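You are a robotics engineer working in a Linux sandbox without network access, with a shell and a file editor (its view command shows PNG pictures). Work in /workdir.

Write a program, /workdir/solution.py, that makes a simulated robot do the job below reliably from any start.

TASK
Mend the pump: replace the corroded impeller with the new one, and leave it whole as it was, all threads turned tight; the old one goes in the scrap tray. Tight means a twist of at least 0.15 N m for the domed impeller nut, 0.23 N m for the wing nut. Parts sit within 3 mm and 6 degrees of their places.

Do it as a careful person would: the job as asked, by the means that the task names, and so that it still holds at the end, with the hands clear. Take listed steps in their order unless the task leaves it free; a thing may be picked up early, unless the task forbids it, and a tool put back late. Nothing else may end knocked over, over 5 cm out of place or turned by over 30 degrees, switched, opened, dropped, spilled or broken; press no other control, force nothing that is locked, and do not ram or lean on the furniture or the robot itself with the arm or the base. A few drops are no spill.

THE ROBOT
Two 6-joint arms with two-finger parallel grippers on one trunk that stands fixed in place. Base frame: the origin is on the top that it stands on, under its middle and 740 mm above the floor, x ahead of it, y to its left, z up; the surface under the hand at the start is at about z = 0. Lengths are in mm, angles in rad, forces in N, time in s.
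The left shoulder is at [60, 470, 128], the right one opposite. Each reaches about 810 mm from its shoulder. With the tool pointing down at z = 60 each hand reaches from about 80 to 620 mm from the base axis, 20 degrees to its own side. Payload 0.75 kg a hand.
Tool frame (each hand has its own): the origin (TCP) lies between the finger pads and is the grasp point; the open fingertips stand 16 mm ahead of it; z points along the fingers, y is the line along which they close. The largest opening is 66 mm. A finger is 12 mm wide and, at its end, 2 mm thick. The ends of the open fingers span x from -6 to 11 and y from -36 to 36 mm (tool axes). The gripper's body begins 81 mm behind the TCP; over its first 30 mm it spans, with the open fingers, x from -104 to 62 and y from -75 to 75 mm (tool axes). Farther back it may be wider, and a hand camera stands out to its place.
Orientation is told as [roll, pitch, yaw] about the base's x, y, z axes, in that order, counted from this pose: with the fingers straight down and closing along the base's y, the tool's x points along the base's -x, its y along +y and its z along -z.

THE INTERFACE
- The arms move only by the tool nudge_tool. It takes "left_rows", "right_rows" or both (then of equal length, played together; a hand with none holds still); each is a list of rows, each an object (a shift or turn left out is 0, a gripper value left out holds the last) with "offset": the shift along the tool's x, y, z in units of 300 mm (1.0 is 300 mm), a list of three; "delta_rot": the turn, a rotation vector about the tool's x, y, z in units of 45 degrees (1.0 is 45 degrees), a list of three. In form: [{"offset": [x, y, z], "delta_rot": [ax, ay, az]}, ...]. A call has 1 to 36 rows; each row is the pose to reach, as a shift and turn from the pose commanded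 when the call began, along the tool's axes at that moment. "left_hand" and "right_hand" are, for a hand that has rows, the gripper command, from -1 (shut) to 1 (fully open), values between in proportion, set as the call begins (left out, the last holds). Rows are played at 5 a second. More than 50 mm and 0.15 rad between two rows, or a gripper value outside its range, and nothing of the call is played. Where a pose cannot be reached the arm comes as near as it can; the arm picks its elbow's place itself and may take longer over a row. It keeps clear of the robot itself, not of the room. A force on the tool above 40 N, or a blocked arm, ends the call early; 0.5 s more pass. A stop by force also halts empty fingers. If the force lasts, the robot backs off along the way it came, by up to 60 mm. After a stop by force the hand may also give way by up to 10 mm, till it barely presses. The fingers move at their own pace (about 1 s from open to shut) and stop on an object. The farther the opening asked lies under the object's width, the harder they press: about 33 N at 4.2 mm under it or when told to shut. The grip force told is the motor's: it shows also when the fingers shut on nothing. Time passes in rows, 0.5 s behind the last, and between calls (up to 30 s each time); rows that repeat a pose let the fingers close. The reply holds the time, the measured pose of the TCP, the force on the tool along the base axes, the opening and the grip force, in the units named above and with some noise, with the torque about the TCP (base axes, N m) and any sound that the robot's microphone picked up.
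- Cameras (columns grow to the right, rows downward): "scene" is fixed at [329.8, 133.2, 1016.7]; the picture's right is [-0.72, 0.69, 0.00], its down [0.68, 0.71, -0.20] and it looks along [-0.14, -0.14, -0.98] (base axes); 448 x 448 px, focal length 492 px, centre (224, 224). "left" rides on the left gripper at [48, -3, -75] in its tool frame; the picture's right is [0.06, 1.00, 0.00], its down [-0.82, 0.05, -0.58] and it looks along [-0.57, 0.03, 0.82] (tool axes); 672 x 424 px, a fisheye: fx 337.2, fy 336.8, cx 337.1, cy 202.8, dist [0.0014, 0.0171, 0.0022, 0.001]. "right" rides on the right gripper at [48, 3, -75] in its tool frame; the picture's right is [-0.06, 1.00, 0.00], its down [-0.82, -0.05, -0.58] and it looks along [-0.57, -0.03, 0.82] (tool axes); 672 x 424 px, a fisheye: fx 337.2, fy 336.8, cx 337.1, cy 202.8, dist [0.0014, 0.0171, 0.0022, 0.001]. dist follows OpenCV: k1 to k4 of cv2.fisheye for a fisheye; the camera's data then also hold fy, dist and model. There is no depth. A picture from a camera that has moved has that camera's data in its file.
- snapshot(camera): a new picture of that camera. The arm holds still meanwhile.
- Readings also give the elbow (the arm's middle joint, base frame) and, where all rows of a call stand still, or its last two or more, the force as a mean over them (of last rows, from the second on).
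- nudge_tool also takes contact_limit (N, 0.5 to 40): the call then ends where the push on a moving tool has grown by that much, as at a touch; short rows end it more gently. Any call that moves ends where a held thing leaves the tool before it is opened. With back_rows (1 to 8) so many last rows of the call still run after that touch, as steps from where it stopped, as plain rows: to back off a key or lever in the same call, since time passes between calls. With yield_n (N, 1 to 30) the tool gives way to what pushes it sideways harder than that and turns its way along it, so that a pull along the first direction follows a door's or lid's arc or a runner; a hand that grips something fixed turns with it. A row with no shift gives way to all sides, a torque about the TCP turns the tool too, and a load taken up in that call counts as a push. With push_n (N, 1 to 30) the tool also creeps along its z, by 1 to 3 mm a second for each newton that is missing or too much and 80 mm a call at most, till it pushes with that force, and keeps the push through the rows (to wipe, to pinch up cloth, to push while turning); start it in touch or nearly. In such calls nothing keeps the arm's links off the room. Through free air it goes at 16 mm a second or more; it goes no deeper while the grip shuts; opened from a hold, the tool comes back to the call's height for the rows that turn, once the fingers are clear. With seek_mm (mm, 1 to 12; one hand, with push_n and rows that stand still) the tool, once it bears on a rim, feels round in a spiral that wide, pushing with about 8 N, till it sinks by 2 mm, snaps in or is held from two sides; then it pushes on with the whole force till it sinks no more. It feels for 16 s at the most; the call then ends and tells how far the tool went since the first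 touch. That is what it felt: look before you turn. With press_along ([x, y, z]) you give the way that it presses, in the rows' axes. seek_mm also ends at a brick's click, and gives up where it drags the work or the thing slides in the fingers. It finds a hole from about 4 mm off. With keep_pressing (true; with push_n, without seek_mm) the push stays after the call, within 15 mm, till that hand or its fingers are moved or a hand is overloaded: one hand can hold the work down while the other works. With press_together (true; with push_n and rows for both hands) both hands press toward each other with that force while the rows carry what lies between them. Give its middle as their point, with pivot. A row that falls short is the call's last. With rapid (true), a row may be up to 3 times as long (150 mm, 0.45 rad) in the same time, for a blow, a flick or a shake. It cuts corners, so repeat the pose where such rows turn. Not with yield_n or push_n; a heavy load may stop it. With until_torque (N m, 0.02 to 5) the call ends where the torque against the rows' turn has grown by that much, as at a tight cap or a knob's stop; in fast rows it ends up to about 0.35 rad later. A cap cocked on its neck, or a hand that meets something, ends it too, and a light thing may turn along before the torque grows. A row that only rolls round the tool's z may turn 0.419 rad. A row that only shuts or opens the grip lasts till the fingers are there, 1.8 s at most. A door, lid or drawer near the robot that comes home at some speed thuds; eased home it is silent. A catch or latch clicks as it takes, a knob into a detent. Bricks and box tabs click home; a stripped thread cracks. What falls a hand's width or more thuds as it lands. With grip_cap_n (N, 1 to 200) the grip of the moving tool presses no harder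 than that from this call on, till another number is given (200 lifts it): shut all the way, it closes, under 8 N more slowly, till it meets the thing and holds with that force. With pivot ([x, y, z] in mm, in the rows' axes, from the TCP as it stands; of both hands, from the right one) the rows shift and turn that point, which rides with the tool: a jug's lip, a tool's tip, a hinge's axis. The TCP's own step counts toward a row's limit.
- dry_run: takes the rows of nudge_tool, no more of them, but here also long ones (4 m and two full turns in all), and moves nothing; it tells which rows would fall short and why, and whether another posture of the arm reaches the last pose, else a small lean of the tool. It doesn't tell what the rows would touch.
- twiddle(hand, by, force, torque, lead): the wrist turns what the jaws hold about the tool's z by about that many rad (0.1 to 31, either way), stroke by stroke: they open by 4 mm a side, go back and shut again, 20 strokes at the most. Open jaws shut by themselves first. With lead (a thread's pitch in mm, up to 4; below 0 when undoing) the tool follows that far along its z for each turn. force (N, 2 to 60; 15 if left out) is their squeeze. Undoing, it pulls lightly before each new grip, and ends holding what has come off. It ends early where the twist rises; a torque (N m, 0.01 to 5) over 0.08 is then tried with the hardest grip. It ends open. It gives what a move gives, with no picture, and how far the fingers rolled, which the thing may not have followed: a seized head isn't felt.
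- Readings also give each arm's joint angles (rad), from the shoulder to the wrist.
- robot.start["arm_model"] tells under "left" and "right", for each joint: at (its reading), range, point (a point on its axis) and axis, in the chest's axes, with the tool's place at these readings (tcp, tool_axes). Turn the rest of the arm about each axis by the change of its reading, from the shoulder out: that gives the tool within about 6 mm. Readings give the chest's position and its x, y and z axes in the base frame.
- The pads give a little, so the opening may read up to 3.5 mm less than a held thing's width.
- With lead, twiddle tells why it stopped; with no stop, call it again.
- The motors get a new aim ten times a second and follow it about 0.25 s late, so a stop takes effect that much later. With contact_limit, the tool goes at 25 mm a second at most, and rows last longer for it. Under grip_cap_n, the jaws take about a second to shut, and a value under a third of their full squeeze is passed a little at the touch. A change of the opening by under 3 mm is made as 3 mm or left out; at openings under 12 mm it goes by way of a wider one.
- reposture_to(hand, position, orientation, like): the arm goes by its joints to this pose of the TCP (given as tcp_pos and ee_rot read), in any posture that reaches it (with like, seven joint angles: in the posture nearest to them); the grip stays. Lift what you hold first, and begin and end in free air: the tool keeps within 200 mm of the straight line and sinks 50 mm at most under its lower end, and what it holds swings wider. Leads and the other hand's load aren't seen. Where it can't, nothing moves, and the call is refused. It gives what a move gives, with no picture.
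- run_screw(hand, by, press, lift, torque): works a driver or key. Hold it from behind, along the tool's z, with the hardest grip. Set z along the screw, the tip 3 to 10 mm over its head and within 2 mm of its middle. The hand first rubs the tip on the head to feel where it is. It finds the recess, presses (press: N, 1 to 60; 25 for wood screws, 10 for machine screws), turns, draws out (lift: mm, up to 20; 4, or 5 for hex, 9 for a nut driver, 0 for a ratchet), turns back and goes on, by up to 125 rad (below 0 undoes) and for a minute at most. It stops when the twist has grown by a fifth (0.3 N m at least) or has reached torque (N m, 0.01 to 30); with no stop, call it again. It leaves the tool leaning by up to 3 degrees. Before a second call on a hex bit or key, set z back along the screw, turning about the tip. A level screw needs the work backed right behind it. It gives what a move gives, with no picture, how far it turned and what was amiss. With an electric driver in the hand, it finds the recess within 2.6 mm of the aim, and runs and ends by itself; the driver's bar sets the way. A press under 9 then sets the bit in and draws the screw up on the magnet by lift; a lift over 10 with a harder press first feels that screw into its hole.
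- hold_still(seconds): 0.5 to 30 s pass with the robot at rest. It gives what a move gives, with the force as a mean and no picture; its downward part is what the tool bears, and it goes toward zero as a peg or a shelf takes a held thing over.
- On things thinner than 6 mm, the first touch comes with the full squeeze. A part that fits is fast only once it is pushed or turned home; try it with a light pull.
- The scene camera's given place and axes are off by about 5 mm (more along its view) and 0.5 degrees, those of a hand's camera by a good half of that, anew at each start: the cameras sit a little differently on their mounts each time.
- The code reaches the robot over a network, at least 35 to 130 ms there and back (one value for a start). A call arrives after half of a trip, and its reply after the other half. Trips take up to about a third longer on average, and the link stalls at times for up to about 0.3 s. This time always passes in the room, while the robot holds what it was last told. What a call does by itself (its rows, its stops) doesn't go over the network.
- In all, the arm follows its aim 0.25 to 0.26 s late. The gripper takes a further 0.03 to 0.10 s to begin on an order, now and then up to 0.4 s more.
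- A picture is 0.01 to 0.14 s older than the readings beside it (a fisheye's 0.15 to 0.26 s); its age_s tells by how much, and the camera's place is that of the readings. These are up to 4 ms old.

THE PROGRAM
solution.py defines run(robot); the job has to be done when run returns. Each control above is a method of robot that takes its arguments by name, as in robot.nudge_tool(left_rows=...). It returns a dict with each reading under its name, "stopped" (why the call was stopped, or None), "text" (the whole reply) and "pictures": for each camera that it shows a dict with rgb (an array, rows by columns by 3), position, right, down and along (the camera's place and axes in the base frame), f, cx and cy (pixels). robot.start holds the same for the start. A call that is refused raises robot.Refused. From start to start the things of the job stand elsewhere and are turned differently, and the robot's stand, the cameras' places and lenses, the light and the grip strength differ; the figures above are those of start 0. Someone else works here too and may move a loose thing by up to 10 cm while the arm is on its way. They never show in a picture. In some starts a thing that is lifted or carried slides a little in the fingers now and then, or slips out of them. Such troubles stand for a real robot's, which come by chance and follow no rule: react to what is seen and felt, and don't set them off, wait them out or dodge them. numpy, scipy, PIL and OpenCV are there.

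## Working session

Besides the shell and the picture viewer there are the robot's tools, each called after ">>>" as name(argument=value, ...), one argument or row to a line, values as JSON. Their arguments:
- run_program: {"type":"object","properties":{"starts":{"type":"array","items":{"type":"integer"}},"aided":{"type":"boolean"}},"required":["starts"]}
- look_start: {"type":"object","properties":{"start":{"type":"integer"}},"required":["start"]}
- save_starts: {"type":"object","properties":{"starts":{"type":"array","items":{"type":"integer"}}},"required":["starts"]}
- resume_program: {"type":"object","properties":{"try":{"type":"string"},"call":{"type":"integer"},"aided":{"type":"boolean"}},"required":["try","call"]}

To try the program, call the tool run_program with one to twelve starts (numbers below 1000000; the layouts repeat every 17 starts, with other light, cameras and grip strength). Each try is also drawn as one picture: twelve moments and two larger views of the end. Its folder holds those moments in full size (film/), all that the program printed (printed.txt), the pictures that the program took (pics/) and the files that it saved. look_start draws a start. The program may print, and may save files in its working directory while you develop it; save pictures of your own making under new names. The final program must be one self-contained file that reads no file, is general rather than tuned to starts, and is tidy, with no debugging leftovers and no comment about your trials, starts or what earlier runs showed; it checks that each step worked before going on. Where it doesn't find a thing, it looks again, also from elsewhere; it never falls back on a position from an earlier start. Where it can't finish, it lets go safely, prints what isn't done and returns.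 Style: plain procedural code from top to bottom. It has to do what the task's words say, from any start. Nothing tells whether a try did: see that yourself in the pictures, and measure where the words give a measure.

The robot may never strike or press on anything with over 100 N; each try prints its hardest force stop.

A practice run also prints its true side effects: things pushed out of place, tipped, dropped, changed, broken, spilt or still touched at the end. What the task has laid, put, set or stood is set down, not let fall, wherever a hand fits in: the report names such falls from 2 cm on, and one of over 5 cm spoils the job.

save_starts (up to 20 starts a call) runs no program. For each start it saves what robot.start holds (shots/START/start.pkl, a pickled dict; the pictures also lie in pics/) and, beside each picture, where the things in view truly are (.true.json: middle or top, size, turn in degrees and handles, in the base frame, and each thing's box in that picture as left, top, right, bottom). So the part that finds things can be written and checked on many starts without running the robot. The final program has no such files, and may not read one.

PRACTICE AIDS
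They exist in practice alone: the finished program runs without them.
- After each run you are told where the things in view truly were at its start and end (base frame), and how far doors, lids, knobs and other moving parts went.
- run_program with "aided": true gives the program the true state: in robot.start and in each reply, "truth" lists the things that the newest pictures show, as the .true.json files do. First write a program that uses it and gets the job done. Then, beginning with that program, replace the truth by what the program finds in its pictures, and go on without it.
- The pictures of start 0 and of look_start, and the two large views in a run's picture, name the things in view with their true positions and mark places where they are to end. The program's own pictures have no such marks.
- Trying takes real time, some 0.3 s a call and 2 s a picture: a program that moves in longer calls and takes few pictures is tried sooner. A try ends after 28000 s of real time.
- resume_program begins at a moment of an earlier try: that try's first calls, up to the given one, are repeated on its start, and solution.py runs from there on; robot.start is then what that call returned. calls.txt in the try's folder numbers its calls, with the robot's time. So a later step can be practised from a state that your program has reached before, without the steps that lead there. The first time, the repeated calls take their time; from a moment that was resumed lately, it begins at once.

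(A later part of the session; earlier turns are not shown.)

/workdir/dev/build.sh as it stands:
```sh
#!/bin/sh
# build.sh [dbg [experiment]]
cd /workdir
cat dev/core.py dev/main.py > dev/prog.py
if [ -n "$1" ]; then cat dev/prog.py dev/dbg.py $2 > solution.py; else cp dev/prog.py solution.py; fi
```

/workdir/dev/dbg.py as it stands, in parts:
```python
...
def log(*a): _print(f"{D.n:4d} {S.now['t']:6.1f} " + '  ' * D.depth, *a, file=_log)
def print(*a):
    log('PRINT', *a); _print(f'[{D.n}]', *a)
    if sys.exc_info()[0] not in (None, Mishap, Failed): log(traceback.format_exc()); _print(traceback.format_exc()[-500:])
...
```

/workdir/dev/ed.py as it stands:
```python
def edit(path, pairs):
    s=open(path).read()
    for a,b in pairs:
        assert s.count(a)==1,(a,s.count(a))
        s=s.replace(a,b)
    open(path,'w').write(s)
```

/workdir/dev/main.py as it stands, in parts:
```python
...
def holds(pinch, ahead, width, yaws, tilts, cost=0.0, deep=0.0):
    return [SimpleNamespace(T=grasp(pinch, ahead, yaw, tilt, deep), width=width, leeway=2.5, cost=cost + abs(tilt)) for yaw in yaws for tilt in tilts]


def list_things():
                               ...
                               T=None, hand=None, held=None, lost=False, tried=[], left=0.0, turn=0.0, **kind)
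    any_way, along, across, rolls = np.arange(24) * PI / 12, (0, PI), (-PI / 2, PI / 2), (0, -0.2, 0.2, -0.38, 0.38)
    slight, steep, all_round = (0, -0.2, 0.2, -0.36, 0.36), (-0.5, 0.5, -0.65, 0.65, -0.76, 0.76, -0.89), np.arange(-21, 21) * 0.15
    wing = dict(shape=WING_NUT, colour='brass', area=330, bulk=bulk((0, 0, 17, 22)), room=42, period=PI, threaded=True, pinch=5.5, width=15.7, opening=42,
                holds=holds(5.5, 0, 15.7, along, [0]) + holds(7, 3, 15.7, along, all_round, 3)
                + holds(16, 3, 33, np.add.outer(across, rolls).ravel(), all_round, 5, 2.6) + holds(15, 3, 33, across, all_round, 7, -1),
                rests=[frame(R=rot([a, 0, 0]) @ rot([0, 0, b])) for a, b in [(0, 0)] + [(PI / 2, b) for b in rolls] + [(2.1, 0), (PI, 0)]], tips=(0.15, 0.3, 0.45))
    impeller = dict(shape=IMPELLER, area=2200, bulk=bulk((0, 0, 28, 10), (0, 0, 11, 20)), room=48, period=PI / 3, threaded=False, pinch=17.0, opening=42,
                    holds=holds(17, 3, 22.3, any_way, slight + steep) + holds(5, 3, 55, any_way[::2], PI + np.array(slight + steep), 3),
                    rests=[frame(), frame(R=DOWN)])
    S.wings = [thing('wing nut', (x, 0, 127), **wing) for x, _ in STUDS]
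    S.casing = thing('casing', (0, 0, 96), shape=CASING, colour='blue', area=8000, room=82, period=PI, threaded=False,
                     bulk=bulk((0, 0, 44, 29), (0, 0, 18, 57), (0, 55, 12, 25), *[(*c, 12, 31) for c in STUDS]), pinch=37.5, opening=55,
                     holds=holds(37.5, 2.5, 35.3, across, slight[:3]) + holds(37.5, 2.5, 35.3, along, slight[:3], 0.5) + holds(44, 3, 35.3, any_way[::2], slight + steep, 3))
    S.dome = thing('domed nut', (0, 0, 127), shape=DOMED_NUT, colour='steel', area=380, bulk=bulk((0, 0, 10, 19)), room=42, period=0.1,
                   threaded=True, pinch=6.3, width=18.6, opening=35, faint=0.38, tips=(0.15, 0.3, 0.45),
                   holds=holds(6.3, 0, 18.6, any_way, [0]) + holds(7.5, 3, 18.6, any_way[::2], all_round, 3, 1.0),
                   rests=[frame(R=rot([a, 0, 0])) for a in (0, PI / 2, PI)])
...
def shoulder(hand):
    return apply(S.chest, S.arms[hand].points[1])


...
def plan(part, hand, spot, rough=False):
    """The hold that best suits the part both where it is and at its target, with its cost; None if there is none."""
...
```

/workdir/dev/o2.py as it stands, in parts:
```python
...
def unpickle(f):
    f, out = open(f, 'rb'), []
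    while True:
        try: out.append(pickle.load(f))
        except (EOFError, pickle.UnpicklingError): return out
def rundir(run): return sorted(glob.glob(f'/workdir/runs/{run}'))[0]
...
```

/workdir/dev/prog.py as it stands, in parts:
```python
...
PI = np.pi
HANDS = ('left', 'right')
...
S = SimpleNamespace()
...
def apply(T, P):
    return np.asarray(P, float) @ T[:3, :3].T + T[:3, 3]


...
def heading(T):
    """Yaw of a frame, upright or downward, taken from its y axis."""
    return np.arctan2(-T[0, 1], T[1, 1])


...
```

>>> run_program(
  starts=[436,437,438,439,440,441,442,443,444,445,446,451],
  aided=true,
)

```text
start 436: the program ran to its end; ended at 1286 s after 741 calls; force stops 0; side effects: none; picture: runs/104_start436/film.png
truly, at the start (base frame, mm): new impeller middle [279.0, 10.0, 10.0], turned -32.0 degrees; blue pump casing middle [128.0, -20.0, 125.0], turned 90.0 degrees; domed impeller nut middle [140.0, -20.0, 136.0], turned 90.0 degrees; wing nut middle [140.0, -78.0, 138.0], turned 90.0 degrees; wing nut middle [140.0, 38.0, 138.0], turned 90.0 degrees; corroded impeller middle [140.0, -20.0, 117.0], turned 90.0 degrees; scrap top [170.0, 187.0, 4.0], turned 66.0 degrees; scrap tray middle [170.0, 187.0, 16.0], turned 66.0 degrees
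truly, at the end (base frame, mm): shaft seal middle [140.0, -20.0, 103.0], turned 95.0 degrees; new impeller middle [140.0, -20.0, 117.0], turned 88.0 degrees; blue pump casing middle [129.0, -20.0, 125.0], turned 90.0 degrees; domed impeller nut middle [140.0, -20.0, 136.0], turned -95.0 degrees; wing nut middle [140.0, -78.0, 138.0], turned -48.0 degrees; wing nut middle [140.0, 38.0, 138.0], turned -67.0 degrees; corroded impeller middle [169.0, 183.0, 14.0], turned 129.0 degrees; scrap top [170.0, 187.0, 4.0], turned 66.0 degrees; scrap tray middle [170.0, 187.0, 16.0], turned 66.0 degrees
[505] Mishap: the casing is not where it was.
[741] The pump is mended.
end t 1286.3 calls 741 cpu 66

start 437: the program ran to its end; ended at 1230 s after 706 calls; force stops 0; side effects: none; picture: runs/104_start437/film.png
truly, at the start (base frame, mm): new impeller middle [282.0, 258.0, 10.0], turned 14.0 degrees; blue pump casing middle [128.0, -20.0, 125.0], turned 90.0 degrees; domed impeller nut middle [140.0, -20.0, 136.0], turned 90.0 degrees; wing nut middle [140.0, -78.0, 138.0], turned 90.0 degrees; wing nut middle [140.0, 38.0, 138.0], turned 90.0 degrees; corroded impeller middle [140.0, -20.0, 117.0], turned 90.0 degrees; scrap top [115.0, 173.0, 4.0], turned 130.0 degrees; scrap tray middle [115.0, 173.0, 16.0], turned 130.0 degrees
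truly, at the end (base frame, mm): new impeller middle [140.0, -20.0, 117.0], turned 88.0 degrees; blue pump casing middle [129.0, -20.0, 125.0], turned 90.0 degrees; domed impeller nut middle [140.0, -20.0, 136.0], turned 139.0 degrees; wing nut middle [140.0, -78.0, 138.0], turned -56.0 degrees; wing nut middle [140.0, 38.0, 138.0], turned -68.0 degrees; corroded impeller middle [128.0, 162.0, 14.0], turned 92.0 degrees; scrap top [115.0, 173.0, 4.0], turned 130.0 degrees; scrap tray middle [115.0, 173.0, 16.0], turned 130.0 degrees
[706] The pump is mended.
end t 1230.3 calls 706 cpu 61

start 438: the program ran to its end; ended at 1180 s after 656 calls; force stops 0; side effects: none; picture: runs/104_start438/film.png
truly, at the start (base frame, mm): new impeller middle [174.0, 224.0, 10.0], turned 54.0 degrees; blue pump casing middle [172.0, 70.0, 125.0], turned -90.0 degrees; domed impeller nut middle [160.0, 70.0, 136.0], turned -90.0 degrees; wing nut middle [160.0, 128.0, 138.0], turned -90.0 degrees; wing nut middle [160.0, 12.0, 138.0], turned -90.0 degrees; corroded impeller middle [160.0, 70.0, 117.0], turned -90.0 degrees; scrap top [167.0, -306.0, 4.0], turned -62.0 degrees; pump leaflet middle [430.0, 74.0, 133.0], turned -106.0 degrees; scrap tray middle [167.0, -306.0, 16.0], turned -62.0 degrees; twenty tooth gear middle [400.0, 350.0, 10.0], turned -82.0 degrees
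truly, at the end (base frame, mm): blue pump casing middle [171.0, 70.0, 125.0], turned -89.0 degrees; domed impeller nut middle [160.0, 70.0, 136.0], turned -24.0 degrees; wing nut middle [160.0, 128.0, 138.0], turned 23.0 degrees; wing nut middle [160.0, 12.0, 138.0], turned 10.0 degrees; corroded impeller middle [171.0, -308.0, 14.0], turned -150.0 degrees; scrap top [167.0, -306.0, 4.0], turned -62.0 degrees; twenty tooth gear middle [400.0, 350.0, 10.0], turned -82.0 degrees; scrap tray middle [167.0, -306.0, 16.0], turned -62.0 degrees; pump leaflet middle [430.0, 74.0, 133.0], turned -106.0 degrees
[656] The pump is mended.
end t 1180.0 calls 656 cpu 61

start 439: the program ran to its end; ended at 1220 s after 673 calls; force stops 0; side effects: none; picture: runs/104_start439/film.png
truly, at the start (base frame, mm): new impeller middle [77.0, -154.0, 10.0], turned -30.0 degrees; blue pump casing middle [172.0, -30.0, 125.0], turned -90.0 degrees; wing nut middle [160.0, 28.0, 138.0], turned -90.0 degrees; wing nut middle [160.0, -88.0, 138.0], turned -90.0 degrees; scrap top [138.0, -304.0, 4.0], turned -110.0 degrees; scrap tray middle [138.0, -304.0, 16.0], turned -110.0 degrees; twenty tooth gear middle [400.0, 250.0, 10.0], turned -82.0 degrees
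truly, at the end (base frame, mm): new impeller middle [160.0, -30.0, 117.0], turned -91.0 degrees; blue pump casing middle [172.0, -30.0, 125.0], turned -90.0 degrees; domed impeller nut middle [160.0, -30.0, 136.0], turned -23.0 degrees; wing nut middle [160.0, 28.0, 138.0], turned -2.0 degrees; wing nut middle [160.0, -88.0, 138.0], turned 111.0 degrees; corroded impeller middle [136.0, -311.0, 14.0], turned -62.0 degrees; scrap top [138.0, -304.0, 4.0], turned -110.0 degrees; twenty tooth gear middle [400.0, 250.0, 10.0], turned -82.0 degrees; scrap tray middle [138.0, -304.0, 16.0], turned -110.0 degrees; pump leaflet middle [476.0, -115.0, 133.0], turned -79.0 degrees
[673] The pump is mended.
end t 1219.9 calls 673 cpu 57

start 440: the program ran to its end; ended at 1391 s after 767 calls; force stops 0; side effects: none; picture: runs/104_start440/film.png
truly, at the start (base frame, mm): new impeller middle [197.0, -76.0, 10.0], turned 7.0 degrees; blue pump casing middle [171.0, 70.0, 125.0], turned -90.0 degrees; domed impeller nut middle [160.0, 70.0, 136.0], turned -90.0 degrees; wing nut middle [160.0, 128.0, 138.0], turned -90.0 degrees; wing nut middle [160.0, 12.0, 138.0], turned -90.0 degrees; scrap top [50.0, -182.0, 4.0], turned -29.0 degrees; pump leaflet middle [410.0, -13.0, 133.0], turned -80.0 degrees; twenty tooth gear middle [400.0, 350.0, 10.0], turned -82.0 degrees; scrap tray middle [50.0, -182.0, 16.0], turned -29.0 degrees
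truly, at the end (base frame, mm): blue pump casing middle [171.0, 71.0, 125.0], turned -90.0 degrees; domed impeller nut middle [160.0, 70.0, 136.0], turned 48.0 degrees; wing nut middle [160.0, 128.0, 138.0], turned -22.0 degrees; wing nut middle [160.0, 12.0, 138.0], turned -159.0 degrees; corroded impeller middle [55.0, -183.0, 14.0], turned -120.0 degrees; scrap top [50.0, -182.0, 4.0], turned -29.0 degrees; twenty tooth gear middle [400.0, 350.0, 10.0], turned -82.0 degrees
[357] Mishap: the new impeller has slid in the fingers.
[549] Mishap: the wing nut has slipped out of the fingers.
[665] Mishap: the wing nut has slipped out of the fingers.
[767] The pump is mended.
end t 1390.9 calls 767 cpu 78

start 441: the program ran to its end; ended at 1298 s after 683 calls; force stops 0; side effects: none; picture: runs/104_start441/film.png
truly, at the start (base frame, mm): new impeller middle [162.0, 134.0, 10.0], turned 163.0 degrees; blue pump casing middle [78.0, -70.0, 125.0], turned 90.0 degrees; domed impeller nut middle [90.0, -70.0, 136.0], turned 90.0 degrees; wing nut middle [90.0, -128.0, 138.0], turned 90.0 degrees; wing nut middle [90.0, -12.0, 138.0], turned 90.0 degrees; corroded impeller middle [90.0, -70.0, 117.0], turned 90.0 degrees; scrap top [11.0, 268.0, 4.0], turned 83.0 degrees; scrap tray middle [11.0, 268.0, 16.0], turned 83.0 degrees
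truly, at the end (base frame, mm): blue pump casing middle [79.0, -70.0, 125.0], turned 90.0 degrees; domed impeller nut middle [90.0, -70.0, 136.0], turned 118.0 degrees; wing nut middle [90.0, -128.0, 138.0], turned 178.0 degrees; wing nut middle [90.0, -12.0, 138.0], turned 112.0 degrees; corroded impeller middle [11.0, 264.0, 14.0], turned 33.0 degrees; scrap top [11.0, 267.0, 4.0], turned 83.0 degrees
[683] The pump is mended.
end t 1297.8 calls 683 cpu 63

start 442: the program ran to its end; ended at 1181 s after 643 calls; force stops 0; side effects: none; picture: runs/104_start442/film.png
truly, at the start (base frame, mm): new impeller middle [273.0, -111.0, 10.0], turned -17.0 degrees; blue pump casing middle [128.0, -70.0, 125.0], turned 90.0 degrees; domed impeller nut middle [140.0, -70.0, 136.0], turned 90.0 degrees; wing nut middle [140.0, -128.0, 138.0], turned 90.0 degrees; wing nut middle [140.0, -12.0, 138.0], turned 90.0 degrees; scrap top [191.0, 166.0, 4.0], turned 168.0 degrees; scrap tray middle [191.0, 166.0, 16.0], turned 168.0 degrees
truly, at the end (base frame, mm): shaft seal middle [140.0, -70.0, 103.0], turned 91.0 degrees; blue pump casing middle [129.0, -71.0, 125.0], turned 90.0 degrees; domed impeller nut middle [140.0, -70.0, 136.0], turned -138.0 degrees; wing nut middle [140.0, -128.0, 138.0], turned -81.0 degrees; wing nut middle [140.0, -12.0, 138.0], turned -68.0 degrees; corroded impeller middle [198.0, 160.0, 14.0], turned 62.0 degrees; scrap top [191.0, 166.0, 4.0], turned 168.0 degrees; scrap tray middle [191.0, 166.0, 16.0], turned 168.0 degrees
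[185] Mishap: the casing has slipped out of the fingers.
[643] The pump is mended.
end t 1181.4 calls 643 cpu 61

start 443: the program ran to its end; ended at 1252 s after 687 calls; force stops 0; side effects: none; picture: runs/104_start443/film.png
truly, at the start (base frame, mm): new impeller middle [209.0, -68.0, 10.0], turned 82.0 degrees; blue pump casing middle [171.0, 70.0, 125.0], turned -90.0 degrees; domed impeller nut middle [160.0, 70.0, 136.0], turned -90.0 degrees; wing nut middle [160.0, 128.0, 138.0], turned -90.0 degrees; wing nut middle [160.0, 12.0, 138.0], turned -90.0 degrees; corroded impeller middle [160.0, 70.0, 117.0], turned -90.0 degrees; scrap top [262.0, -269.0, 4.0], turned -115.0 degrees; pump leaflet middle [464.0, 76.0, 133.0], turned -100.0 degrees; scrap tray middle [262.0, -269.0, 16.0], turned -115.0 degrees; twenty tooth gear middle [400.0, 350.0, 10.0], turned -82.0 degrees
truly, at the end (base frame, mm): blue pump casing middle [172.0, 69.0, 125.0], turned -90.0 degrees; domed impeller nut middle [160.0, 70.0, 136.0], turned 20.0 degrees; wing nut middle [160.0, 128.0, 138.0], turned 41.0 degrees; wing nut middle [160.0, 12.0, 138.0], turned 6.0 degrees; corroded impeller middle [259.0, -270.0, 14.0], turned -179.0 degrees; scrap top [262.0, -269.0, 4.0], turned -115.0 degrees; twenty tooth gear middle [400.0, 350.0, 10.0], turned -82.0 degrees; scrap tray middle [262.0, -269.0, 16.0], turned -115.0 degrees; pump leaflet middle [464.0, 76.0, 133.0], turned -100.0 degrees
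[500] Mishap: the wing nut is not where it was.
[687] The pump is mended.
end t 1251.8 calls 687 cpu 65

start 444: the program ran to its end; ended at 1205 s after 650 calls; force stops 0; side effects: none; picture: runs/104_start444/film.png
truly, at the start (base frame, mm): new impeller middle [239.0, 283.0, 10.0], turned 107.0 degrees; blue pump casing middle [128.0, -20.0, 125.0], turned 90.0 degrees; domed impeller nut middle [140.0, -20.0, 136.0], turned 90.0 degrees; wing nut middle [140.0, -78.0, 138.0], turned 90.0 degrees; wing nut middle [140.0, 38.0, 138.0], turned 90.0 degrees; corroded impeller middle [140.0, -20.0, 117.0], turned 90.0 degrees; scrap top [67.0, 224.0, 4.0], turned 106.0 degrees; scrap tray middle [67.0, 224.0, 16.0], turned 106.0 degrees
truly, at the end (base frame, mm): new impeller middle [140.0, -20.0, 117.0], turned 88.0 degrees; blue pump casing middle [129.0, -20.0, 125.0], turned 90.0 degrees; domed impeller nut middle [140.0, -20.0, 136.0], turned 161.0 degrees; wing nut middle [140.0, -78.0, 138.0], turned -61.0 degrees; wing nut middle [140.0, 38.0, 138.0], turned -24.0 degrees; corroded impeller middle [72.0, 228.0, 14.0], turned 62.0 degrees; scrap top [67.0, 223.0, 4.0], turned 106.0 degrees; scrap tray middle [67.0, 223.0, 16.0], turned 106.0 degrees
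[650] The pump is mended.
end t 1205.2 calls 650 cpu 66

start 445: the program ran to its end; ended at 1215 s after 711 calls; force stops 0; side effects: none; picture: runs/104_start445/film.png
truly, at the start (base frame, mm): new impeller middle [39.0, -188.0, 10.0], turned 55.0 degrees; blue pump casing middle [171.0, 70.0, 125.0], turned -90.0 degrees; domed impeller nut middle [160.0, 70.0, 136.0], turned -90.0 degrees; wing nut middle [160.0, 128.0, 138.0], turned -90.0 degrees; wing nut middle [160.0, 12.0, 138.0], turned -90.0 degrees; scrap top [220.0, -208.0, 4.0], turned -98.0 degrees; pump leaflet middle [447.0, -51.0, 133.0], turned -79.0 degrees; scrap tray middle [220.0, -208.0, 16.0], turned -98.0 degrees; twenty tooth gear middle [400.0, 350.0, 10.0], turned -82.0 degrees
truly, at the end (base frame, mm): blue pump casing middle [172.0, 70.0, 125.0], turned -90.0 degrees; domed impeller nut middle [160.0, 70.0, 136.0], turned 83.0 degrees; wing nut middle [160.0, 128.0, 138.0], turned 43.0 degrees; wing nut middle [160.0, 12.0, 138.0], turned -159.0 degrees; corroded impeller middle [219.0, -208.0, 14.0], turned -149.0 degrees; scrap top [220.0, -208.0, 4.0], turned -98.0 degrees; twenty tooth gear middle [400.0, 350.0, 10.0], turned -82.0 degrees; scrap tray middle [220.0, -208.0, 16.0], turned -98.0 degrees; pump leaflet middle [447.0, -51.0, 133.0], turned -79.0 degrees
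[711] The pump is mended.
end t 1215.4 calls 711 cpu 57

start 446: the program ran to its end; ended at 1227 s after 674 calls; force stops 0; side effects: none; picture: runs/104_start446/film.png
truly, at the start (base frame, mm): new impeller middle [221.0, -57.0, 10.0], turned -38.0 degrees; blue pump casing middle [172.0, 70.0, 125.0], turned -90.0 degrees; domed impeller nut middle [160.0, 70.0, 136.0], turned -90.0 degrees; wing nut middle [160.0, 128.0, 138.0], turned -90.0 degrees; wing nut middle [160.0, 12.0, 138.0], turned -90.0 degrees; corroded impeller middle [160.0, 70.0, 117.0], turned -90.0 degrees; scrap top [205.0, -252.0, 4.0], turned -71.0 degrees; pump leaflet middle [449.0, -28.0, 133.0], turned -95.0 degrees; scrap tray middle [205.0, -252.0, 16.0], turned -71.0 degrees; twenty tooth gear middle [400.0, 350.0, 10.0], turned -82.0 degrees
truly, at the end (base frame, mm): blue pump casing middle [172.0, 70.0, 125.0], turned -90.0 degrees; domed impeller nut middle [160.0, 70.0, 136.0], turned 98.0 degrees; wing nut middle [160.0, 128.0, 138.0], turned 26.0 degrees; wing nut middle [160.0, 12.0, 138.0], turned -160.0 degrees; corroded impeller middle [210.0, -253.0, 14.0], turned -150.0 degrees; scrap top [205.0, -252.0, 4.0], turned -71.0 degrees; twenty tooth gear middle [400.0, 350.0, 10.0], turned -82.0 degrees; scrap tray middle [205.0, -252.0, 16.0], turned -71.0 degrees
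[456] Mishap: the casing is not where it was.
[674] The pump is mended.
end t 1226.5 calls 674 cpu 62

start 451: the program ran to its end; ended at 1220 s after 648 calls; force stops 0; side effects: none; picture: runs/104_start451/film.png
truly, at the start (base frame, mm): new impeller middle [295.0, -5.0, 10.0], turned 155.0 degrees; blue pump casing middle [128.0, -70.0, 125.0], turned 90.0 degrees; domed impeller nut middle [140.0, -70.0, 136.0], turned 90.0 degrees; wing nut middle [140.0, -128.0, 138.0], turned 90.0 degrees; wing nut middle [140.0, -12.0, 138.0], turned 90.0 degrees; scrap top [112.0, 166.0, 4.0], turned 59.0 degrees; scrap tray middle [112.0, 166.0, 16.0], turned 59.0 degrees
truly, at the end (base frame, mm): new impeller middle [140.0, -70.0, 117.0], turned 88.0 degrees; blue pump casing middle [129.0, -71.0, 125.0], turned 90.0 degrees; domed impeller nut middle [140.0, -70.0, 136.0], turned -156.0 degrees; wing nut middle [140.0, -128.0, 138.0], turned -62.0 degrees; wing nut middle [140.0, -12.0, 138.0], turned -68.0 degrees; corroded impeller middle [113.0, 166.0, 14.0], turned 123.0 degrees; scrap top [113.0, 165.0, 4.0], turned 59.0 degrees; scrap tray middle [113.0, 165.0, 16.0], turned 59.0 degrees
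[648] The pump is mended.
end t 1219.3 calls 648 cpu 58
```

```bash
cd /workdir/dev; cat > s92.py <<'E'
from o2 import *
import os
out={}
for d in sorted(glob.glob('/workdir/runs/09[0-9]_*')+glob.glob('/workdir/runs/10[0-4]_*')):
    run=os.path.basename(d)
    try: reps=unpickle(d+'/replies.pkl')
    except Exception: continue
    if 'mended' not in open(d+'/printed.txt').read(): continue
    last={}; first={}
    for n,_,_,r in reps:
        for t in r.get('truth',[]):
            if 'centre' in t: last[t['name']]=(n,t); first.setdefault(t['name'],(n,t))
    if 'blue pump casing' not in first: continue
    y0=first['blue pump casing'][1]['yaw']
    row=[run]
    for k in ('shaft seal','new impeller','blue pump casing'):
        if k in last:
            n,t=last[k]; row.append(f"{k[:4]} @{n} dyaw {(t['yaw']-y0+180)%360-180:.0f} tilt {t.get('tilt')} z {t['centre'][2]}")
    print(' | '.join(row))
    names=set(last)
print(names)
E
python s92.py > /tmp/o.txt; tail -70 /tmp/o.txt; grep -o "shaf @[0-9]* dyaw [-0-9]*" /tmp/o.txt | awk '{print $4}' | sort -n | uniq -c;  grep -o "new  @[0-9]* dyaw [-0-9]*" /tmp/o.txt | awk '{print $4}' | sort -n | uniq -c
```

```text
098_start374 | shaf @356 dyaw 1 tilt 0 z 103.0 | new  @572 dyaw -1 tilt 0 z 117.0 | blue @660 dyaw 0 tilt 0 z 125.0
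098_start375 | shaf @358 dyaw 0 tilt 0 z 103.0 | new  @692 dyaw -2 tilt 0 z 117.0 | blue @696 dyaw 0 tilt 0 z 125.0
098_start376 | shaf @363 dyaw 0 tilt 0 z 103.0 | new  @697 dyaw -1 tilt 0 z 117.0 | blue @697 dyaw 0 tilt 0 z 125.0
098_start377 | shaf @365 dyaw 5 tilt 0 z 103.0 | new  @692 dyaw -2 tilt 0 z 117.0 | blue @692 dyaw 0 tilt 0 z 125.0
098_start378 | shaf @348 dyaw 2 tilt 0 z 103.0 | new  @654 dyaw -2 tilt 0 z 117.0 | blue @654 dyaw 0 tilt 0 z 125.0
098_start379 | shaf @376 dyaw 0 tilt 0 z 103.0 | new  @686 dyaw -2 tilt 0 z 117.0 | blue @686 dyaw 0 tilt 0 z 125.0
098_start380 | shaf @480 dyaw 4 tilt 0 z 103.0 | new  @701 dyaw -2 tilt 0 z 117.0 | blue @705 dyaw 0 tilt 0 z 125.0
098_start381 | shaf @442 dyaw -1 tilt 0 z 103.0 | new  @648 dyaw -3 tilt 0 z 117.0 | blue @648 dyaw 1 tilt 0 z 125.0
098_start382 | shaf @345 dyaw 0 tilt 0 z 103.0 | new  @642 dyaw -1 tilt 0 z 117.0 | blue @646 dyaw 0 tilt 0 z 125.0
098_start383 | shaf @689 dyaw 6 tilt 0 z 103.0 | new  @596 dyaw -2 tilt 0 z 117.0 | blue @689 dyaw 0 tilt 0 z 125.0
099_start384 | shaf @402 dyaw 0 tilt 0 z 103.0 | new  @726 dyaw -1 tilt 0 z 117.0 | blue @726 dyaw 0 tilt 0 z 125.0
099_start386 | shaf @402 dyaw 0 tilt 0 z 103.0 | new  @703 dyaw -1 tilt 0 z 117.0 | blue @703 dyaw 0 tilt 0 z 125.0
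099_start387 | shaf @369 dyaw 0 tilt 0 z 103.0 | new  @508 dyaw -1 tilt 0 z 117.0 | blue @751 dyaw 0 tilt 0 z 125.0
099_start388 | shaf @352 dyaw 0 tilt 0 z 103.0 | new  @675 dyaw -2 tilt 0 z 117.0 | blue @675 dyaw 0 tilt 0 z 125.0
099_start389 | shaf @391 dyaw 1 tilt 0 z 103.0 | new  @702 dyaw -2 tilt 0 z 117.0 | blue @702 dyaw 0 tilt 0 z 125.0
099_start390 | shaf @320 dyaw 5 tilt 0 z 103.0 | new  @631 dyaw -3 tilt 0 z 117.0 | blue @631 dyaw 0 tilt 0 z 125.0
099_start391 | shaf @663 dyaw -1 tilt 0 z 103.0 | new  @582 dyaw -2 tilt 0 z 117.0 | blue @663 dyaw 0 tilt 0 z 125.0
099_start392 | shaf @347 dyaw -1 tilt 0 z 103.0 | new  @710 dyaw -1 tilt 0 z 117.0 | blue @714 dyaw 0 tilt 0 z 125.0
099_start393 | shaf @456 dyaw -1 tilt 0 z 103.0 | new  @683 dyaw -1 tilt 0 z 117.0 | blue @683 dyaw 0 tilt 0 z 125.0
099_start394 | shaf @360 dyaw 0 tilt 0 z 103.0 | new  @687 dyaw -1 tilt 0 z 117.0 | blue @687 dyaw 0 tilt 0 z 125.0
099_start398 | shaf @440 dyaw -2 tilt 0 z 103.0 | new  @637 dyaw -4 tilt 0 z 117.0 | blue @637 dyaw 0 tilt 0 z 125.0
101_start400 | shaf @457 dyaw 1 tilt 0 z 103.0 | new  @688 dyaw -2 tilt 0 z 117.0 | blue @688 dyaw 0 tilt 0 z 125.0
101_start401 | shaf @460 dyaw 0 tilt 0 z 103.0 | new  @677 dyaw -1 tilt 0 z 117.0 | blue @677 dyaw 0 tilt 0 z 125.0
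101_start402 | shaf @481 dyaw 0 tilt 0 z 103.0 | new  @697 dyaw -1 tilt 0 z 117.0 | blue @697 dyaw 0 tilt 0 z 125.0
101_start403 | shaf @365 dyaw 4 tilt 0 z 103.0 | new  @713 dyaw -1 tilt 0 z 117.0 | blue @713 dyaw 0 tilt 0 z 125.0
101_start404 | shaf @450 dyaw 0 tilt 0 z 103.0 | new  @668 dyaw -2 tilt 0 z 117.0 | blue @672 dyaw 0 tilt 0 z 125.0
101_start405 | shaf @375 dyaw 0 tilt 0 z 103.0 | new  @715 dyaw -1 tilt 0 z 117.0 | blue @715 dyaw 0 tilt 0 z 125.0
101_start406 | shaf @527 dyaw 1 tilt 0 z 103.0 | new  @851 dyaw -1 tilt 0 z 117.0 | blue @851 dyaw 0 tilt 0 z 125.0
101_start407 | shaf @342 dyaw 0 tilt 0 z 103.0 | new  @643 dyaw -1 tilt 0 z 117.0 | blue @643 dyaw 0 tilt 0 z 125.0
101_start408 | shaf @733 dyaw 1 tilt 0 z 103.0 | new  @733 dyaw -2 tilt 0 z 117.0 | blue @733 dyaw 0 tilt 0 z 125.0
101_start409 | shaf @659 dyaw -1 tilt 0 z 103.0 | new  @659 dyaw -2 tilt 0 z 117.0 | blue @659 dyaw 0 tilt 0 z 125.0
101_start410 | shaf @370 dyaw 6 tilt 0 z 103.0 | new  @706 dyaw -1 tilt 0 z 117.0 | blue @706 dyaw 0 tilt 0 z 125.0
101_start411 | shaf @466 dyaw 1 tilt 0 z 103.0 | new  @691 dyaw -2 tilt 0 z 117.0 | blue @691 dyaw 0 tilt 0 z 125.0
102_start412 | shaf @366 dyaw 5 tilt 0 z 103.0 | new  @700 dyaw -3 tilt 0 z 117.0 | blue @700 dyaw 0 tilt 0 z 125.0
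102_start413 | shaf @475 dyaw 0 tilt 0 z 103.0 | new  @692 dyaw -2 tilt 0 z 117.0 | blue @692 dyaw 0 tilt 0 z 125.0
102_start414 | shaf @366 dyaw 6 tilt 0 z 103.0 | new  @507 dyaw -2 tilt 0 z 117.0 | blue @683 dyaw 1 tilt 0 z 125.0
102_start415 | shaf @338 dyaw 0 tilt 0 z 103.0 | new  @644 dyaw -3 tilt 0 z 117.0 | blue @644 dyaw 0 tilt 0 z 125.0
102_start416 | shaf @455 dyaw 0 tilt 0 z 103.0 | new  @664 dyaw -1 tilt 0 z 117.0 | blue @668 dyaw 0 tilt 0 z 125.0
102_start417 | shaf @650 dyaw 3 tilt 0 z 103.0 | new  @650 dyaw -2 tilt 0 z 117.0 | blue @650 dyaw 0 tilt 0 z 125.0
102_start418 | shaf @678 dyaw -1 tilt 0 z 103.0 | new  @678 dyaw -1 tilt 0 z 117.0 | blue @678 dyaw 0 tilt 0 z 125.0
102_start419 | shaf @347 dyaw 0 tilt 0 z 103.0 | new  @661 dyaw -1 tilt 0 z 117.0 | blue @661 dyaw 0 tilt 0 z 125.0
102_start420 | shaf @360 dyaw 0 tilt 0 z 103.0 | new  @683 dyaw -1 tilt 0 z 117.0 | blue @683 dyaw 0 tilt 0 z 125.0
102_start421 | shaf @371 dyaw 0 tilt 0 z 103.0 | new  @684 dyaw -2 tilt 0 z 117.0 | blue @688 dyaw 0 tilt 0 z 125.0
102_start422 | shaf @504 dyaw -1 tilt 0 z 103.0 | new  @717 dyaw -2 tilt 0 z 117.0 | blue @717 dyaw 0 tilt 0 z 125.0
102_start423 | shaf @390 dyaw -1 tilt 0 z 103.0 | new  @794 dyaw -2 tilt 0 z 117.0 | blue @794 dyaw 0 tilt 0 z 125.0
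103_start424 | shaf @339 dyaw 2 tilt 0 z 103.0 | new  @708 dyaw -4 tilt 0 z 117.0 | blue @708 dyaw 0 tilt 0 z 125.0
103_start425 | shaf @667 dyaw 0 tilt 0 z 103.0 | new  @564 dyaw -2 tilt 0 z 117.0 | blue @667 dyaw 0 tilt 0 z 125.0
103_start426 | shaf @347 dyaw 0 tilt 0 z 103.0 | new  @673 dyaw -2 tilt 0 z 117.0 | blue @677 dyaw 0 tilt 0 z 125.0
103_start427 | shaf @489 dyaw 3 tilt 0 z 103.0 | new  @717 dyaw -1 tilt 0 z 117.0 | blue @717 dyaw 0 tilt 0 z 125.0
103_start428 | shaf @356 dyaw 0 tilt 0 z 103.0 | new  @684 dyaw -1 tilt 0 z 117.0 | blue @684 dyaw 0 tilt 0 z 125.0
103_start429 | shaf @469 dyaw 5 tilt 0 z 103.0 | new  @685 dyaw -2 tilt 0 z 117.0 | blue @685 dyaw 1 tilt 0 z 125.0
103_start430 | shaf @498 dyaw 3 tilt 0 z 103.0 | new  @708 dyaw -1 tilt 0 z 117.0 | blue @708 dyaw 0 tilt 0 z 125.0
103_start431 | shaf @357 dyaw 0 tilt 0 z 103.0 | new  @675 dyaw -2 tilt 0 z 117.0 | blue @675 dyaw 0 tilt 0 z 125.0
103_start432 | shaf @706 dyaw 0 tilt 0 z 103.0 | new  @706 dyaw -2 tilt 0 z 117.0 | blue @706 dyaw 0 tilt 0 z 125.0
103_start433 | shaf @352 dyaw 5 tilt 0 z 103.0 | new  @476 dyaw -1 tilt 0 z 117.0 | blue @712 dyaw 0 tilt 0 z 125.0
103_start434 | shaf @344 dyaw 5 tilt 0 z 103.0 | new  @668 dyaw -2 tilt 0 z 117.0 | blue @668 dyaw 0 tilt 0 z 125.0
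103_start435 | shaf @488 dyaw 0 tilt 0 z 103.0 | new  @703 dyaw -1 tilt 0 z 117.0 | blue @703 dyaw 0 tilt 0 z 125.0
104_start436 | shaf @741 dyaw 5 tilt 0 z 103.0 | new  @741 dyaw -2 tilt 0 z 117.0 | blue @741 dyaw 0 tilt 0 z 125.0
104_start437 | shaf @493 dyaw 4 tilt 0 z 103.0 | new  @706 dyaw -2 tilt 0 z 117.0 | blue @706 dyaw 0 tilt 0 z 125.0
104_start438 | shaf @435 dyaw 0 tilt 0 z 103.0 | new  @652 dyaw -1 tilt 0 z 117.0 | blue @656 dyaw 1 tilt 0 z 125.0
104_start439 | shaf @338 dyaw 0 tilt 0 z 103.0 | new  @673 dyaw -1 tilt 0 z 117.0 | blue @673 dyaw 0 tilt 0 z 125.0
104_start440 | shaf @406 dyaw 0 tilt 0 z 103.0 | new  @767 dyaw -2 tilt 0 z 117.0 | blue @767 dyaw 0 tilt 0 z 125.0
104_start441 | shaf @344 dyaw 0 tilt 0 z 103.0 | new  @595 dyaw -2 tilt 0 z 117.0 | blue @683 dyaw 0 tilt 0 z 125.0
104_start442 | shaf @643 dyaw 1 tilt 0 z 103.0 | new  @562 dyaw -1 tilt 0 z 117.0 | blue @643 dyaw 0 tilt 0 z 125.0
104_start443 | shaf @469 dyaw -2 tilt 0 z 103.0 | new  @683 dyaw -2 tilt 0 z 117.0 | blue @687 dyaw 0 tilt 0 z 125.0
104_start444 | shaf @427 dyaw -1 tilt 0 z 103.0 | new  @650 dyaw -2 tilt 0 z 117.0 | blue @650 dyaw 0 tilt 0 z 125.0
104_start445 | shaf @375 dyaw 2 tilt 0 z 103.0 | new  @711 dyaw -1 tilt 0 z 117.0 | blue @711 dyaw 0 tilt 0 z 125.0
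104_start446 | shaf @462 dyaw 8 tilt 0 z 103.0 | new  @674 dyaw -1 tilt 0 z 117.0 | blue @674 dyaw 0 tilt 0 z 125.0
104_start451 | shaf @329 dyaw 0 tilt 0 z 103.0 | new  @648 dyaw -2 tilt 0 z 117.0 | blue @648 dyaw 0 tilt 0 z 125.0
{'scrap tray', 'wing nut', 'domed impeller nut', 'corroded impeller', 'twenty tooth gear', 'pump leaflet', 'new impeller', 'blue pump casing', 'shaft seal'}
      2 -2
     11 -1
     38 0
      9 1
      4 2
      3 3
      4 4
      7 5
      4 6
      1 8
      2 -4
      6 -3
     40 -2
     35 -1
```

```bash
cd /workdir/dev; cat > s93.py <<'E'
from o2 import *
import re
for run in ['104_start446','104_start436','102_start414','101_start410','098_start383','103_start429','103_start433','102_start412']:
    d=rundir(run); reps=unpickle(d+'/replies.pkl')
    steps=[(int(l.split()[0]), l.split('step')[1].split('cpu')[0].strip()) for l in open(d+'/log.txt') if '==== step' in l]
    print(run, [(n,s[:1]) for n,s in steps][4:9])
    for name in ('shaft seal','corroded impeller','new impeller'):
        seq=[];prev=None
        for n,_,_,r in reps:
            for t in r.get('truth',[]):
                if t['name']==name and 'centre' in t and t['centre'][2]>100 and t['centre'][2]<120:
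                    v=(t['yaw'],t['centre'][2])
                    if v!=prev: seq.append((n,*v)); prev=v
        print('   ',name,seq)
E
python s93.py; python - <<'E'
import pickle,sys
sys.path.insert(0,'/workdir/dev')
from o2 import *
reps=unpickle(rundir('104_start446')+'/replies.pkl')
for n,_,_,r in reps:
    for t in r.get('truth',[]):
        if t['name']=='shaft seal': print(t); sys.exit()
E
```

```text
104_start446 [(212, '4'), (300, '5'), (330, '6'), (367, '7'), (454, '8')]
    shaft seal [(200, -90.0, 103.0), (330, -82.0, 103.0)]
    corroded impeller [(1, -90.0, 117.0), (311, -84.0, 117.0)]
    new impeller [(357, -90.0, 117.0), (440, -91.0, 117.0)]
104_start436 [(231, '4'), (310, '5'), (341, '6'), (384, '7'), (503, '8')]
    shaft seal [(328, 96.0, 103.0), (482, 95.0, 103.0)]
    corroded impeller [(1, 90.0, 117.0), (322, 96.0, 117.0)]
    new impeller [(375, 90.0, 117.0), (466, 89.0, 117.0), (495, 88.0, 117.0)]
102_start414 [(224, '4'), (305, '5'), (333, '6'), (367, '7'), (465, '8')]
    shaft seal [(333, -84.0, 103.0)]
    corroded impeller [(1, -90.0, 117.0), (314, -84.0, 117.0)]
    new impeller [(358, -91.0, 118.0), (359, -91.0, 117.0), (449, -92.0, 117.0)]
101_start410 [(212, '4'), (297, '5'), (326, '6'), (367, '7'), (476, '8')]
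    shaft seal [(285, 90.0, 103.0), (313, 96.0, 103.0)]
    corroded impeller [(1, 90.0, 117.0), (307, 96.0, 117.0)]
    new impeller [(358, 90.0, 117.0), (461, 89.0, 117.0)]
098_start383 [(202, '4'), (279, '5'), (311, '6'), (345, '7'), (462, '8')]
    shaft seal [(298, 97.0, 103.0), (434, 96.0, 103.0)]
    corroded impeller [(14, 90.0, 117.0), (292, 96.0, 117.0)]
    new impeller [(336, 89.0, 117.0), (434, 88.0, 117.0)]
103_start429 [(200, '4'), (271, '5'), (303, '6'), (337, '7'), (466, '8')]
    shaft seal [(303, -84.0, 103.0), (468, -85.0, 103.0)]
    corroded impeller [(1, -90.0, 117.0), (283, -84.0, 117.0)]
    new impeller [(328, -91.0, 117.0), (433, -92.0, 117.0)]
103_start433 [(208, '4'), (280, '5'), (311, '6'), (349, '7'), (440, '8')]
    shaft seal [(311, -85.0, 103.0)]
    corroded impeller [(1, -90.0, 117.0), (292, -83.0, 117.0)]
    new impeller [(340, -90.0, 119.0), (341, -90.0, 117.0), (431, -91.0, 117.0)]
102_start412 [(208, '4'), (279, '5'), (309, '6'), (342, '7'), (482, '8')]
    shaft seal [(309, -85.0, 103.0)]
    corroded impeller [(1, -90.0, 117.0), (290, -84.0, 117.0)]
    new impeller [(332, -92.0, 118.0), (333, -92.0, 117.0), (336, -92.0, 118.0), (337, -92.0, 117.0), (455, -93.0, 117.0)]
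{'name': 'shaft seal', 'centre': [160.0, 70.0, 103.0], 'size': [28.0, 28.0, 8.0], 'yaw': -90.0, 'tilt': 0, 'foot_top_z': [99.0, 107.0]}
```

```bash
cd /workdir/dev; cat > s94.py <<'E'
from o2 import *
import os
rows=[]
for d in sorted(glob.glob('/workdir/runs/09[89]_*')+glob.glob('/workdir/runs/10[0-4]_*')):
    run=os.path.basename(d)
    try: reps=unpickle(d+'/replies.pkl'); recs={r['n']:r for r in unpickle(d+'/pics.pkl')}; fits=unpickle(d+'/fits.pkl')
    except Exception: continue
    L=open(d+'/log.txt').read().split('\n')
    i=[k for k,l in enumerate(L) if '==== step 5' in l]
    if not i: continue
    sh=[l for l in L[i[0]:] if 'shut_on' in l][:1]
    if not sh: continue
    n=int(sh[0].split()[0]); w=sh[0].split(' w ')[1].split()[0]
    ys=[(m,t['yaw']) for m,_,_,r in reps for t in r.get('truth',[]) if t['name']=='corroded impeller' and 'centre' in t and 116<t['centre'][2]<119 and m<=n+1]
    f=[f for f in fits if f[0]==n+1 and f[1]=='IMPELLER']
    if not f or not ys: continue
    f=max(f,key=lambda f:f[4]); held=recs[n+1]['mount']@f[2]
    tips=apply(inv(held),[[x,y,16.3] for x in (-1.3,8.5) for y in (-11,11)])
    rows.append((run,(ys[-1][1]-ys[0][1]+180)%360-180,tips[:,2].min(),np.degrees(np.arccos(-held[2,2])),float(w),f[4]))
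for r in sorted(rows,key=lambda r:r[2]): print(r[0],np.round(r[1:],1))
E
python s94.py
```

```text
104_start437 [ 6.  10.1 11.9 22.2  0.4]
098_start374 [ 1.  10.1 19.8 22.   0.5]
102_start420 [ 0.  10.2 11.2 22.2  0.4]
099_start385 [-2.  10.4 12.1 22.1  0.5]
099_start391 [ 0.  10.6 19.4 22.1  0.5]
099_start386 [ 0.  10.7  7.  22.1  0.4]
102_start423 [-1.  10.7 24.8 22.2  0.5]
101_start408 [ 1.  10.8 23.4 22.2  0.5]
104_start442 [ 2.  10.8 21.1 22.1  0.5]
104_start444 [ 0.  10.9  9.6 22.   0.5]
098_start381 [ 0.  11.  20.8 22.3  0.6]
098_start380 [ 5.  11.  19.9 22.2  0.5]
099_start392 [-1.  11.1 19.7 22.4  0.5]
098_start383 [ 6.  11.1 19.7 22.3  0.5]
103_start427 [ 6.  11.1 11.7 22.2  0.4]
103_start426 [ 0.  11.1 20.2 22.4  0.5]
099_start393 [ 0.  11.2 10.2 22.   0.5]
103_start432 [ 0.  11.3 23.7 22.2  0.5]
104_start438 [ 0.  11.3 20.  22.2  0.5]
103_start429 [ 6.  11.3 19.8 22.2  0.4]
099_start398 [-1.  11.3 24.3 22.2  0.5]
104_start440 [ 0.  11.3 20.1 22.4  0.5]
102_start419 [ 0.  11.4 12.3 22.1  0.5]
098_start376 [ 0.  11.4  9.1 22.1  0.5]
102_start418 [ 1.  11.4 20.2 22.4  0.5]
101_start404 [ 1.  11.5 18.8 22.3  0.5]
098_start373 [ 6.  11.5 20.9 22.3  0.5]
104_start436 [ 6.  11.5 10.1 22.2  0.5]
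102_start416 [ 0.  11.5 20.5 22.   0.5]
103_start425 [ 0.  11.5 20.4 21.8  0.4]
103_start424 [ 7.  11.6 20.7 22.1  0.5]
102_start417 [ 6.  11.6 20.2 22.1  0.5]
101_start410 [ 6.  11.6 10.8 22.1  0.4]
103_start435 [ 0.  11.6 23.  22.4  0.4]
103_start434 [ 5.  11.6 21.5 22.2  0.5]
101_start400 [ 3.  11.6 20.6 22.1  0.5]
099_start389 [ 0.  11.7 19.5 22.3  0.5]
101_start406 [ 1.  11.7 19.8 22.4  0.5]
103_start430 [ 4.  11.7 20.  22.1  0.5]
101_start411 [ 6.  11.7 19.9 22.2  0.5]
099_start390 [ 6.  11.8 21.6 22.2  0.5]
102_start414 [ 6.  11.8 21.1 22.2  0.4]
099_start384 [ 0.  11.8 19.  22.3  0.5]
101_start407 [ 0.  11.8 24.  22.1  0.5]
102_start421 [ 0.  11.8 24.3 22.2  0.4]
104_start451 [ 0.  11.9 21.9 22.   0.5]
098_start377 [ 6.  11.9 21.  22.2  0.4]
104_start445 [ 6.  11.9 21.3 22.2  0.5]
101_start402 [ 1.  12.  12.  22.   0.5]
103_start428 [ 0.  12.  20.8 22.1  0.5]
098_start372 [ 0.  12.1 19.6 22.4  0.5]
101_start409 [ 0.  12.1 20.7 22.3  0.4]
098_start378 [ 6.  12.2 20.4 22.2  0.5]
103_start433 [ 7.  12.2 21.5 22.2  0.4]
102_start412 [ 6.  12.2 21.4 22.2  0.4]
099_start387 [ 0.  12.2 20.6 22.3  0.5]
104_start446 [ 6.  12.2 20.9 22.2  0.4]
098_start375 [ 0.  12.3 20.  22.1  0.4]
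104_start441 [ 0.  12.4 19.6 21.8  0.5]
102_start415 [ 0.  12.5 19.6 22.3  0.5]
098_start382 [ 1.  12.6 20.9 21.8  0.5]
102_start422 [ 0.  12.6  2.6 22.2  0.4]
102_start413 [ 0.  12.6 20.4 22.   0.4]
104_start439 [ 0.  12.7  0.5 22.3  0.6]
098_start379 [ 0.  12.8 20.5 22.   0.4]
099_start388 [ 0.  12.9  0.1 22.3  0.5]
099_start394 [ 0.  13.  21.3 21.9  0.5]
104_start443 [-1.  13.1 20.7 22.   0.5]
101_start405 [ 0.  13.2  0.7 22.2  0.5]
103_start431 [ 0.  13.5 20.  21.9  0.5]
101_start403 [ 6.  14.  17.4 22.2  0.4]
101_start401 [ 0.  14.1 19.8 22.4  0.5]
```

```bash
cd /workdir/dev; cat >> s94.py <<'E'
print()
out=[]
for run,dy,*_ in rows:
    L=open(rundir(run)+'/log.txt').read().split('\n')
    i=[k for k,l in enumerate(L) if '==== step 5' in l][0]
    sh=[l for l in L[i:] if 'shut_on' in l][0]
    yaw=float(sh.split('yaw ')[1].split()[0]); ln=float(sh.split('lean ')[1].split()[0])
    out.append(((yaw-90)%180,dy,ln))
for o in sorted(out): print(np.round(o,0),end=' ')
E
python s94.py | tail -1
```

```text
[ 0.  5. 21.] [ 0.  1. 20.] [ 1.  0. 21.] [14.  0. 21.] [15. -1. 20.] [15.  0. 21.] [15.  0. 21.] [15.  0.  0.] [15.  0.  0.] [15.  0.  0.] [16.  0. 21.] [30.  7. 21.] [30.  1. 11.] [30.  6. 21.] [30.  0. 20.] [30.  6. 21.] [30.  6. 11.] [30.  3. 20.] [30.  6. 21.] [45.  0.  0.] [60.  0. 11.] [60. -2. 11.] [136.   0.  12.] [148.   0.  11.] [149.   0.  11.] [149.   0.  11.] [149.   0.  21.] [149.   6.  11.] [149.   0.  21.] [149.   6.  12.] [149.   6.  20.] [149.   0.  21.] [149.   5.  20.] [149.   6.  20.] [150.   0.  21.] [150.   0.  21.] [150.   6.  21.] [150.   6.  21.] [150.   6.  20.] [150.   0.  20.] [150.   7.  22.] [150.   6.  21.] [150.   1.  21.] [150.   6.  21.] [150.   6.  21.] [150.   0.  21.] [150.   6.  12.] [150.   6.  20.] [151.   0.  12.] [151.   6.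  12.] [164.   0.  20.] [165.   0.  20.] [165.   0.  21.] [165.  -1.  21.] [165.   1.  20.] [165.   0.  20.] [165.   0.  20.] [165.   0.  21.] [165.   0.  21.] [165.   0.  20.] [165.   0.  20.] [165.   1.  21.] [165.  -1.  20.] [165.   1.  21.] [166.  -1.  21.] [166.   0.  21.] [180.   4.  20.] [180.   0.  20.] [180.   1.  20.] [180.   0.  20.] [180.   0.  21.] [180.   2.  21.] 
```

```bash
cd /workdir/dev; python - <<'E'
from ed import edit
edit('main.py', [("""                    holds=holds(17, 3, 22.3, any_way, slight + steep) + holds(5, 3, 55, any_way[::2], PI + np.array(slight + steep), 3),
""", """                    holds=holds(17, 3, 22.3, any_way[1::2], slight + steep) + holds(17, 3, 22.3, any_way[::2], slight + steep, 0.7)
                    + holds(5, 3, 55, any_way[::2], PI + np.array(slight + steep), 3),
""")])
E
./build.sh dbg
cat > s95.py <<'E'
from o2 import *
import os
seen=set()
for d in sorted(glob.glob('/workdir/runs/10[234]_*')):
    run=os.path.basename(d); k=int(run.split('start')[1])%17
    if k in seen: continue
    seen.add(k)
    sts=unpickle(d+'/states.pkl'); line=f'{k:2d}'
    for step in (5,6):
        st=[s for s in sts if s[1]==step][0]; vars(S).update(st[2]); S.now={}
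        part=S.old if step==5 else S.new
        floor=np.array([*S.tray.T[:2,3],4]) if step==5 else None
        hands=[min(HANDS,key=lambda h:norm(shoulder(h)-floor))] if step==5 else HANDS
        any_way=np.arange(24)*PI/12; tl=(0,-0.2,0.2,-0.36,0.36,-0.5,0.5,-0.65,0.65,-0.76,0.76,-0.89)
        for c in (0,0.7):
            part.holds=holds(17,3,22.3,any_way[1::2],tl)+holds(17,3,22.3,any_way[::2],tl,c)
            ws=[(h,*plan(part,h,floor)) for h in hands]
            h,hold,cost=min(ws,key=lambda w:w[2]+(w[0]!=S.main))
            line+=f' | {h[0]} '+(f'yaw {np.degrees(heading(hold.T))%360:3.0f} lean {np.degrees(np.arccos(-hold.T[2,2])):2.0f} {cost:.2f}' if hold else 'none')
    print(line,flush=True)
E
time python s95.py
```

```text
 4 | r yaw 150 lean 21 2.00 | r yaw 165 lean 21 2.11 | r yaw 135 lean 21 2.39 | r yaw 135 lean 21 2.39
 5 | r yaw 150 lean 21 2.00 | r yaw 165 lean 21 2.05 | r yaw 165 lean 21 1.86 | r yaw 165 lean 21 1.86
 6 | r yaw 150 lean 21 1.91 | r yaw 165 lean 21 1.92 | l yaw  75 lean  0 4.57 | l yaw  75 lean  0 4.57
 7 | r yaw 195 lean 21 2.16 | r yaw 195 lean 21 2.16 | r yaw 150 lean 21 2.24 | r yaw 315 lean 21 2.30
 8 | r yaw 150 lean 21 1.88 | r yaw 165 lean 21 1.90 | l yaw  15 lean 11 4.27 | l yaw  15 lean 11 4.27
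 9 | l yaw 210 lean 21 1.87 | l yaw 195 lean 21 1.94 | r yaw 270 lean 11 1.41 | r yaw 255 lean 11 1.48
10 | r yaw 165 lean 21 1.91 | r yaw 165 lean 21 1.91 | l yaw  45 lean  0 1.31 | l yaw  45 lean  0 1.31
11 | l yaw 240 lean 11 1.32 | l yaw 225 lean 11 1.38 | r yaw  75 lean 11 2.21 | r yaw  75 lean 11 2.21
12 | l yaw 135 lean 11 1.35 | l yaw 135 lean 11 1.35 | l yaw 240 lean 11 1.48 | l yaw 225 lean 11 1.48
13 | r yaw 165 lean 21 2.01 | r yaw 165 lean 21 2.01 | l yaw 345 lean  0 1.80 | l yaw 345 lean  0 1.80
14 | r yaw 195 lean  0 1.06 | r yaw 195 lean  0 1.06 | r yaw 210 lean  0 1.22 | r yaw 225 lean  0 1.24
15 | r yaw 165 lean 21 1.96 | r yaw 165 lean 21 1.96 | r yaw 165 lean 21 2.03 | r yaw 165 lean 21 2.03
16 | l yaw 210 lean 21 1.99 | l yaw 165 lean 21 2.00 | l yaw 180 lean 21 1.90 | l yaw 195 lean 21 2.01
 0 | l yaw 180 lean 21 1.90 | l yaw 165 lean 21 2.04 | r yaw 330 lean  0 0.99 | r yaw 315 lean  0 1.04
 1 | r yaw 165 lean 21 1.97 | r yaw 165 lean 21 1.97 | l yaw 240 lean 11 4.39 | r yaw 105 lean 21 3.73
 2 | l yaw 150 lean 11 1.43 | l yaw 165 lean 11 1.44 | l yaw 165 lean 11 1.31 | l yaw 165 lean 11 1.31
 3 | r yaw 150 lean 21 1.94 | r yaw 165 lean 21 1.98 | r yaw 165 lean 21 2.15 | r yaw 165 lean 21 2.15
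real	1m4.790s
user	1m3.237s
sys	0m1.491s
```

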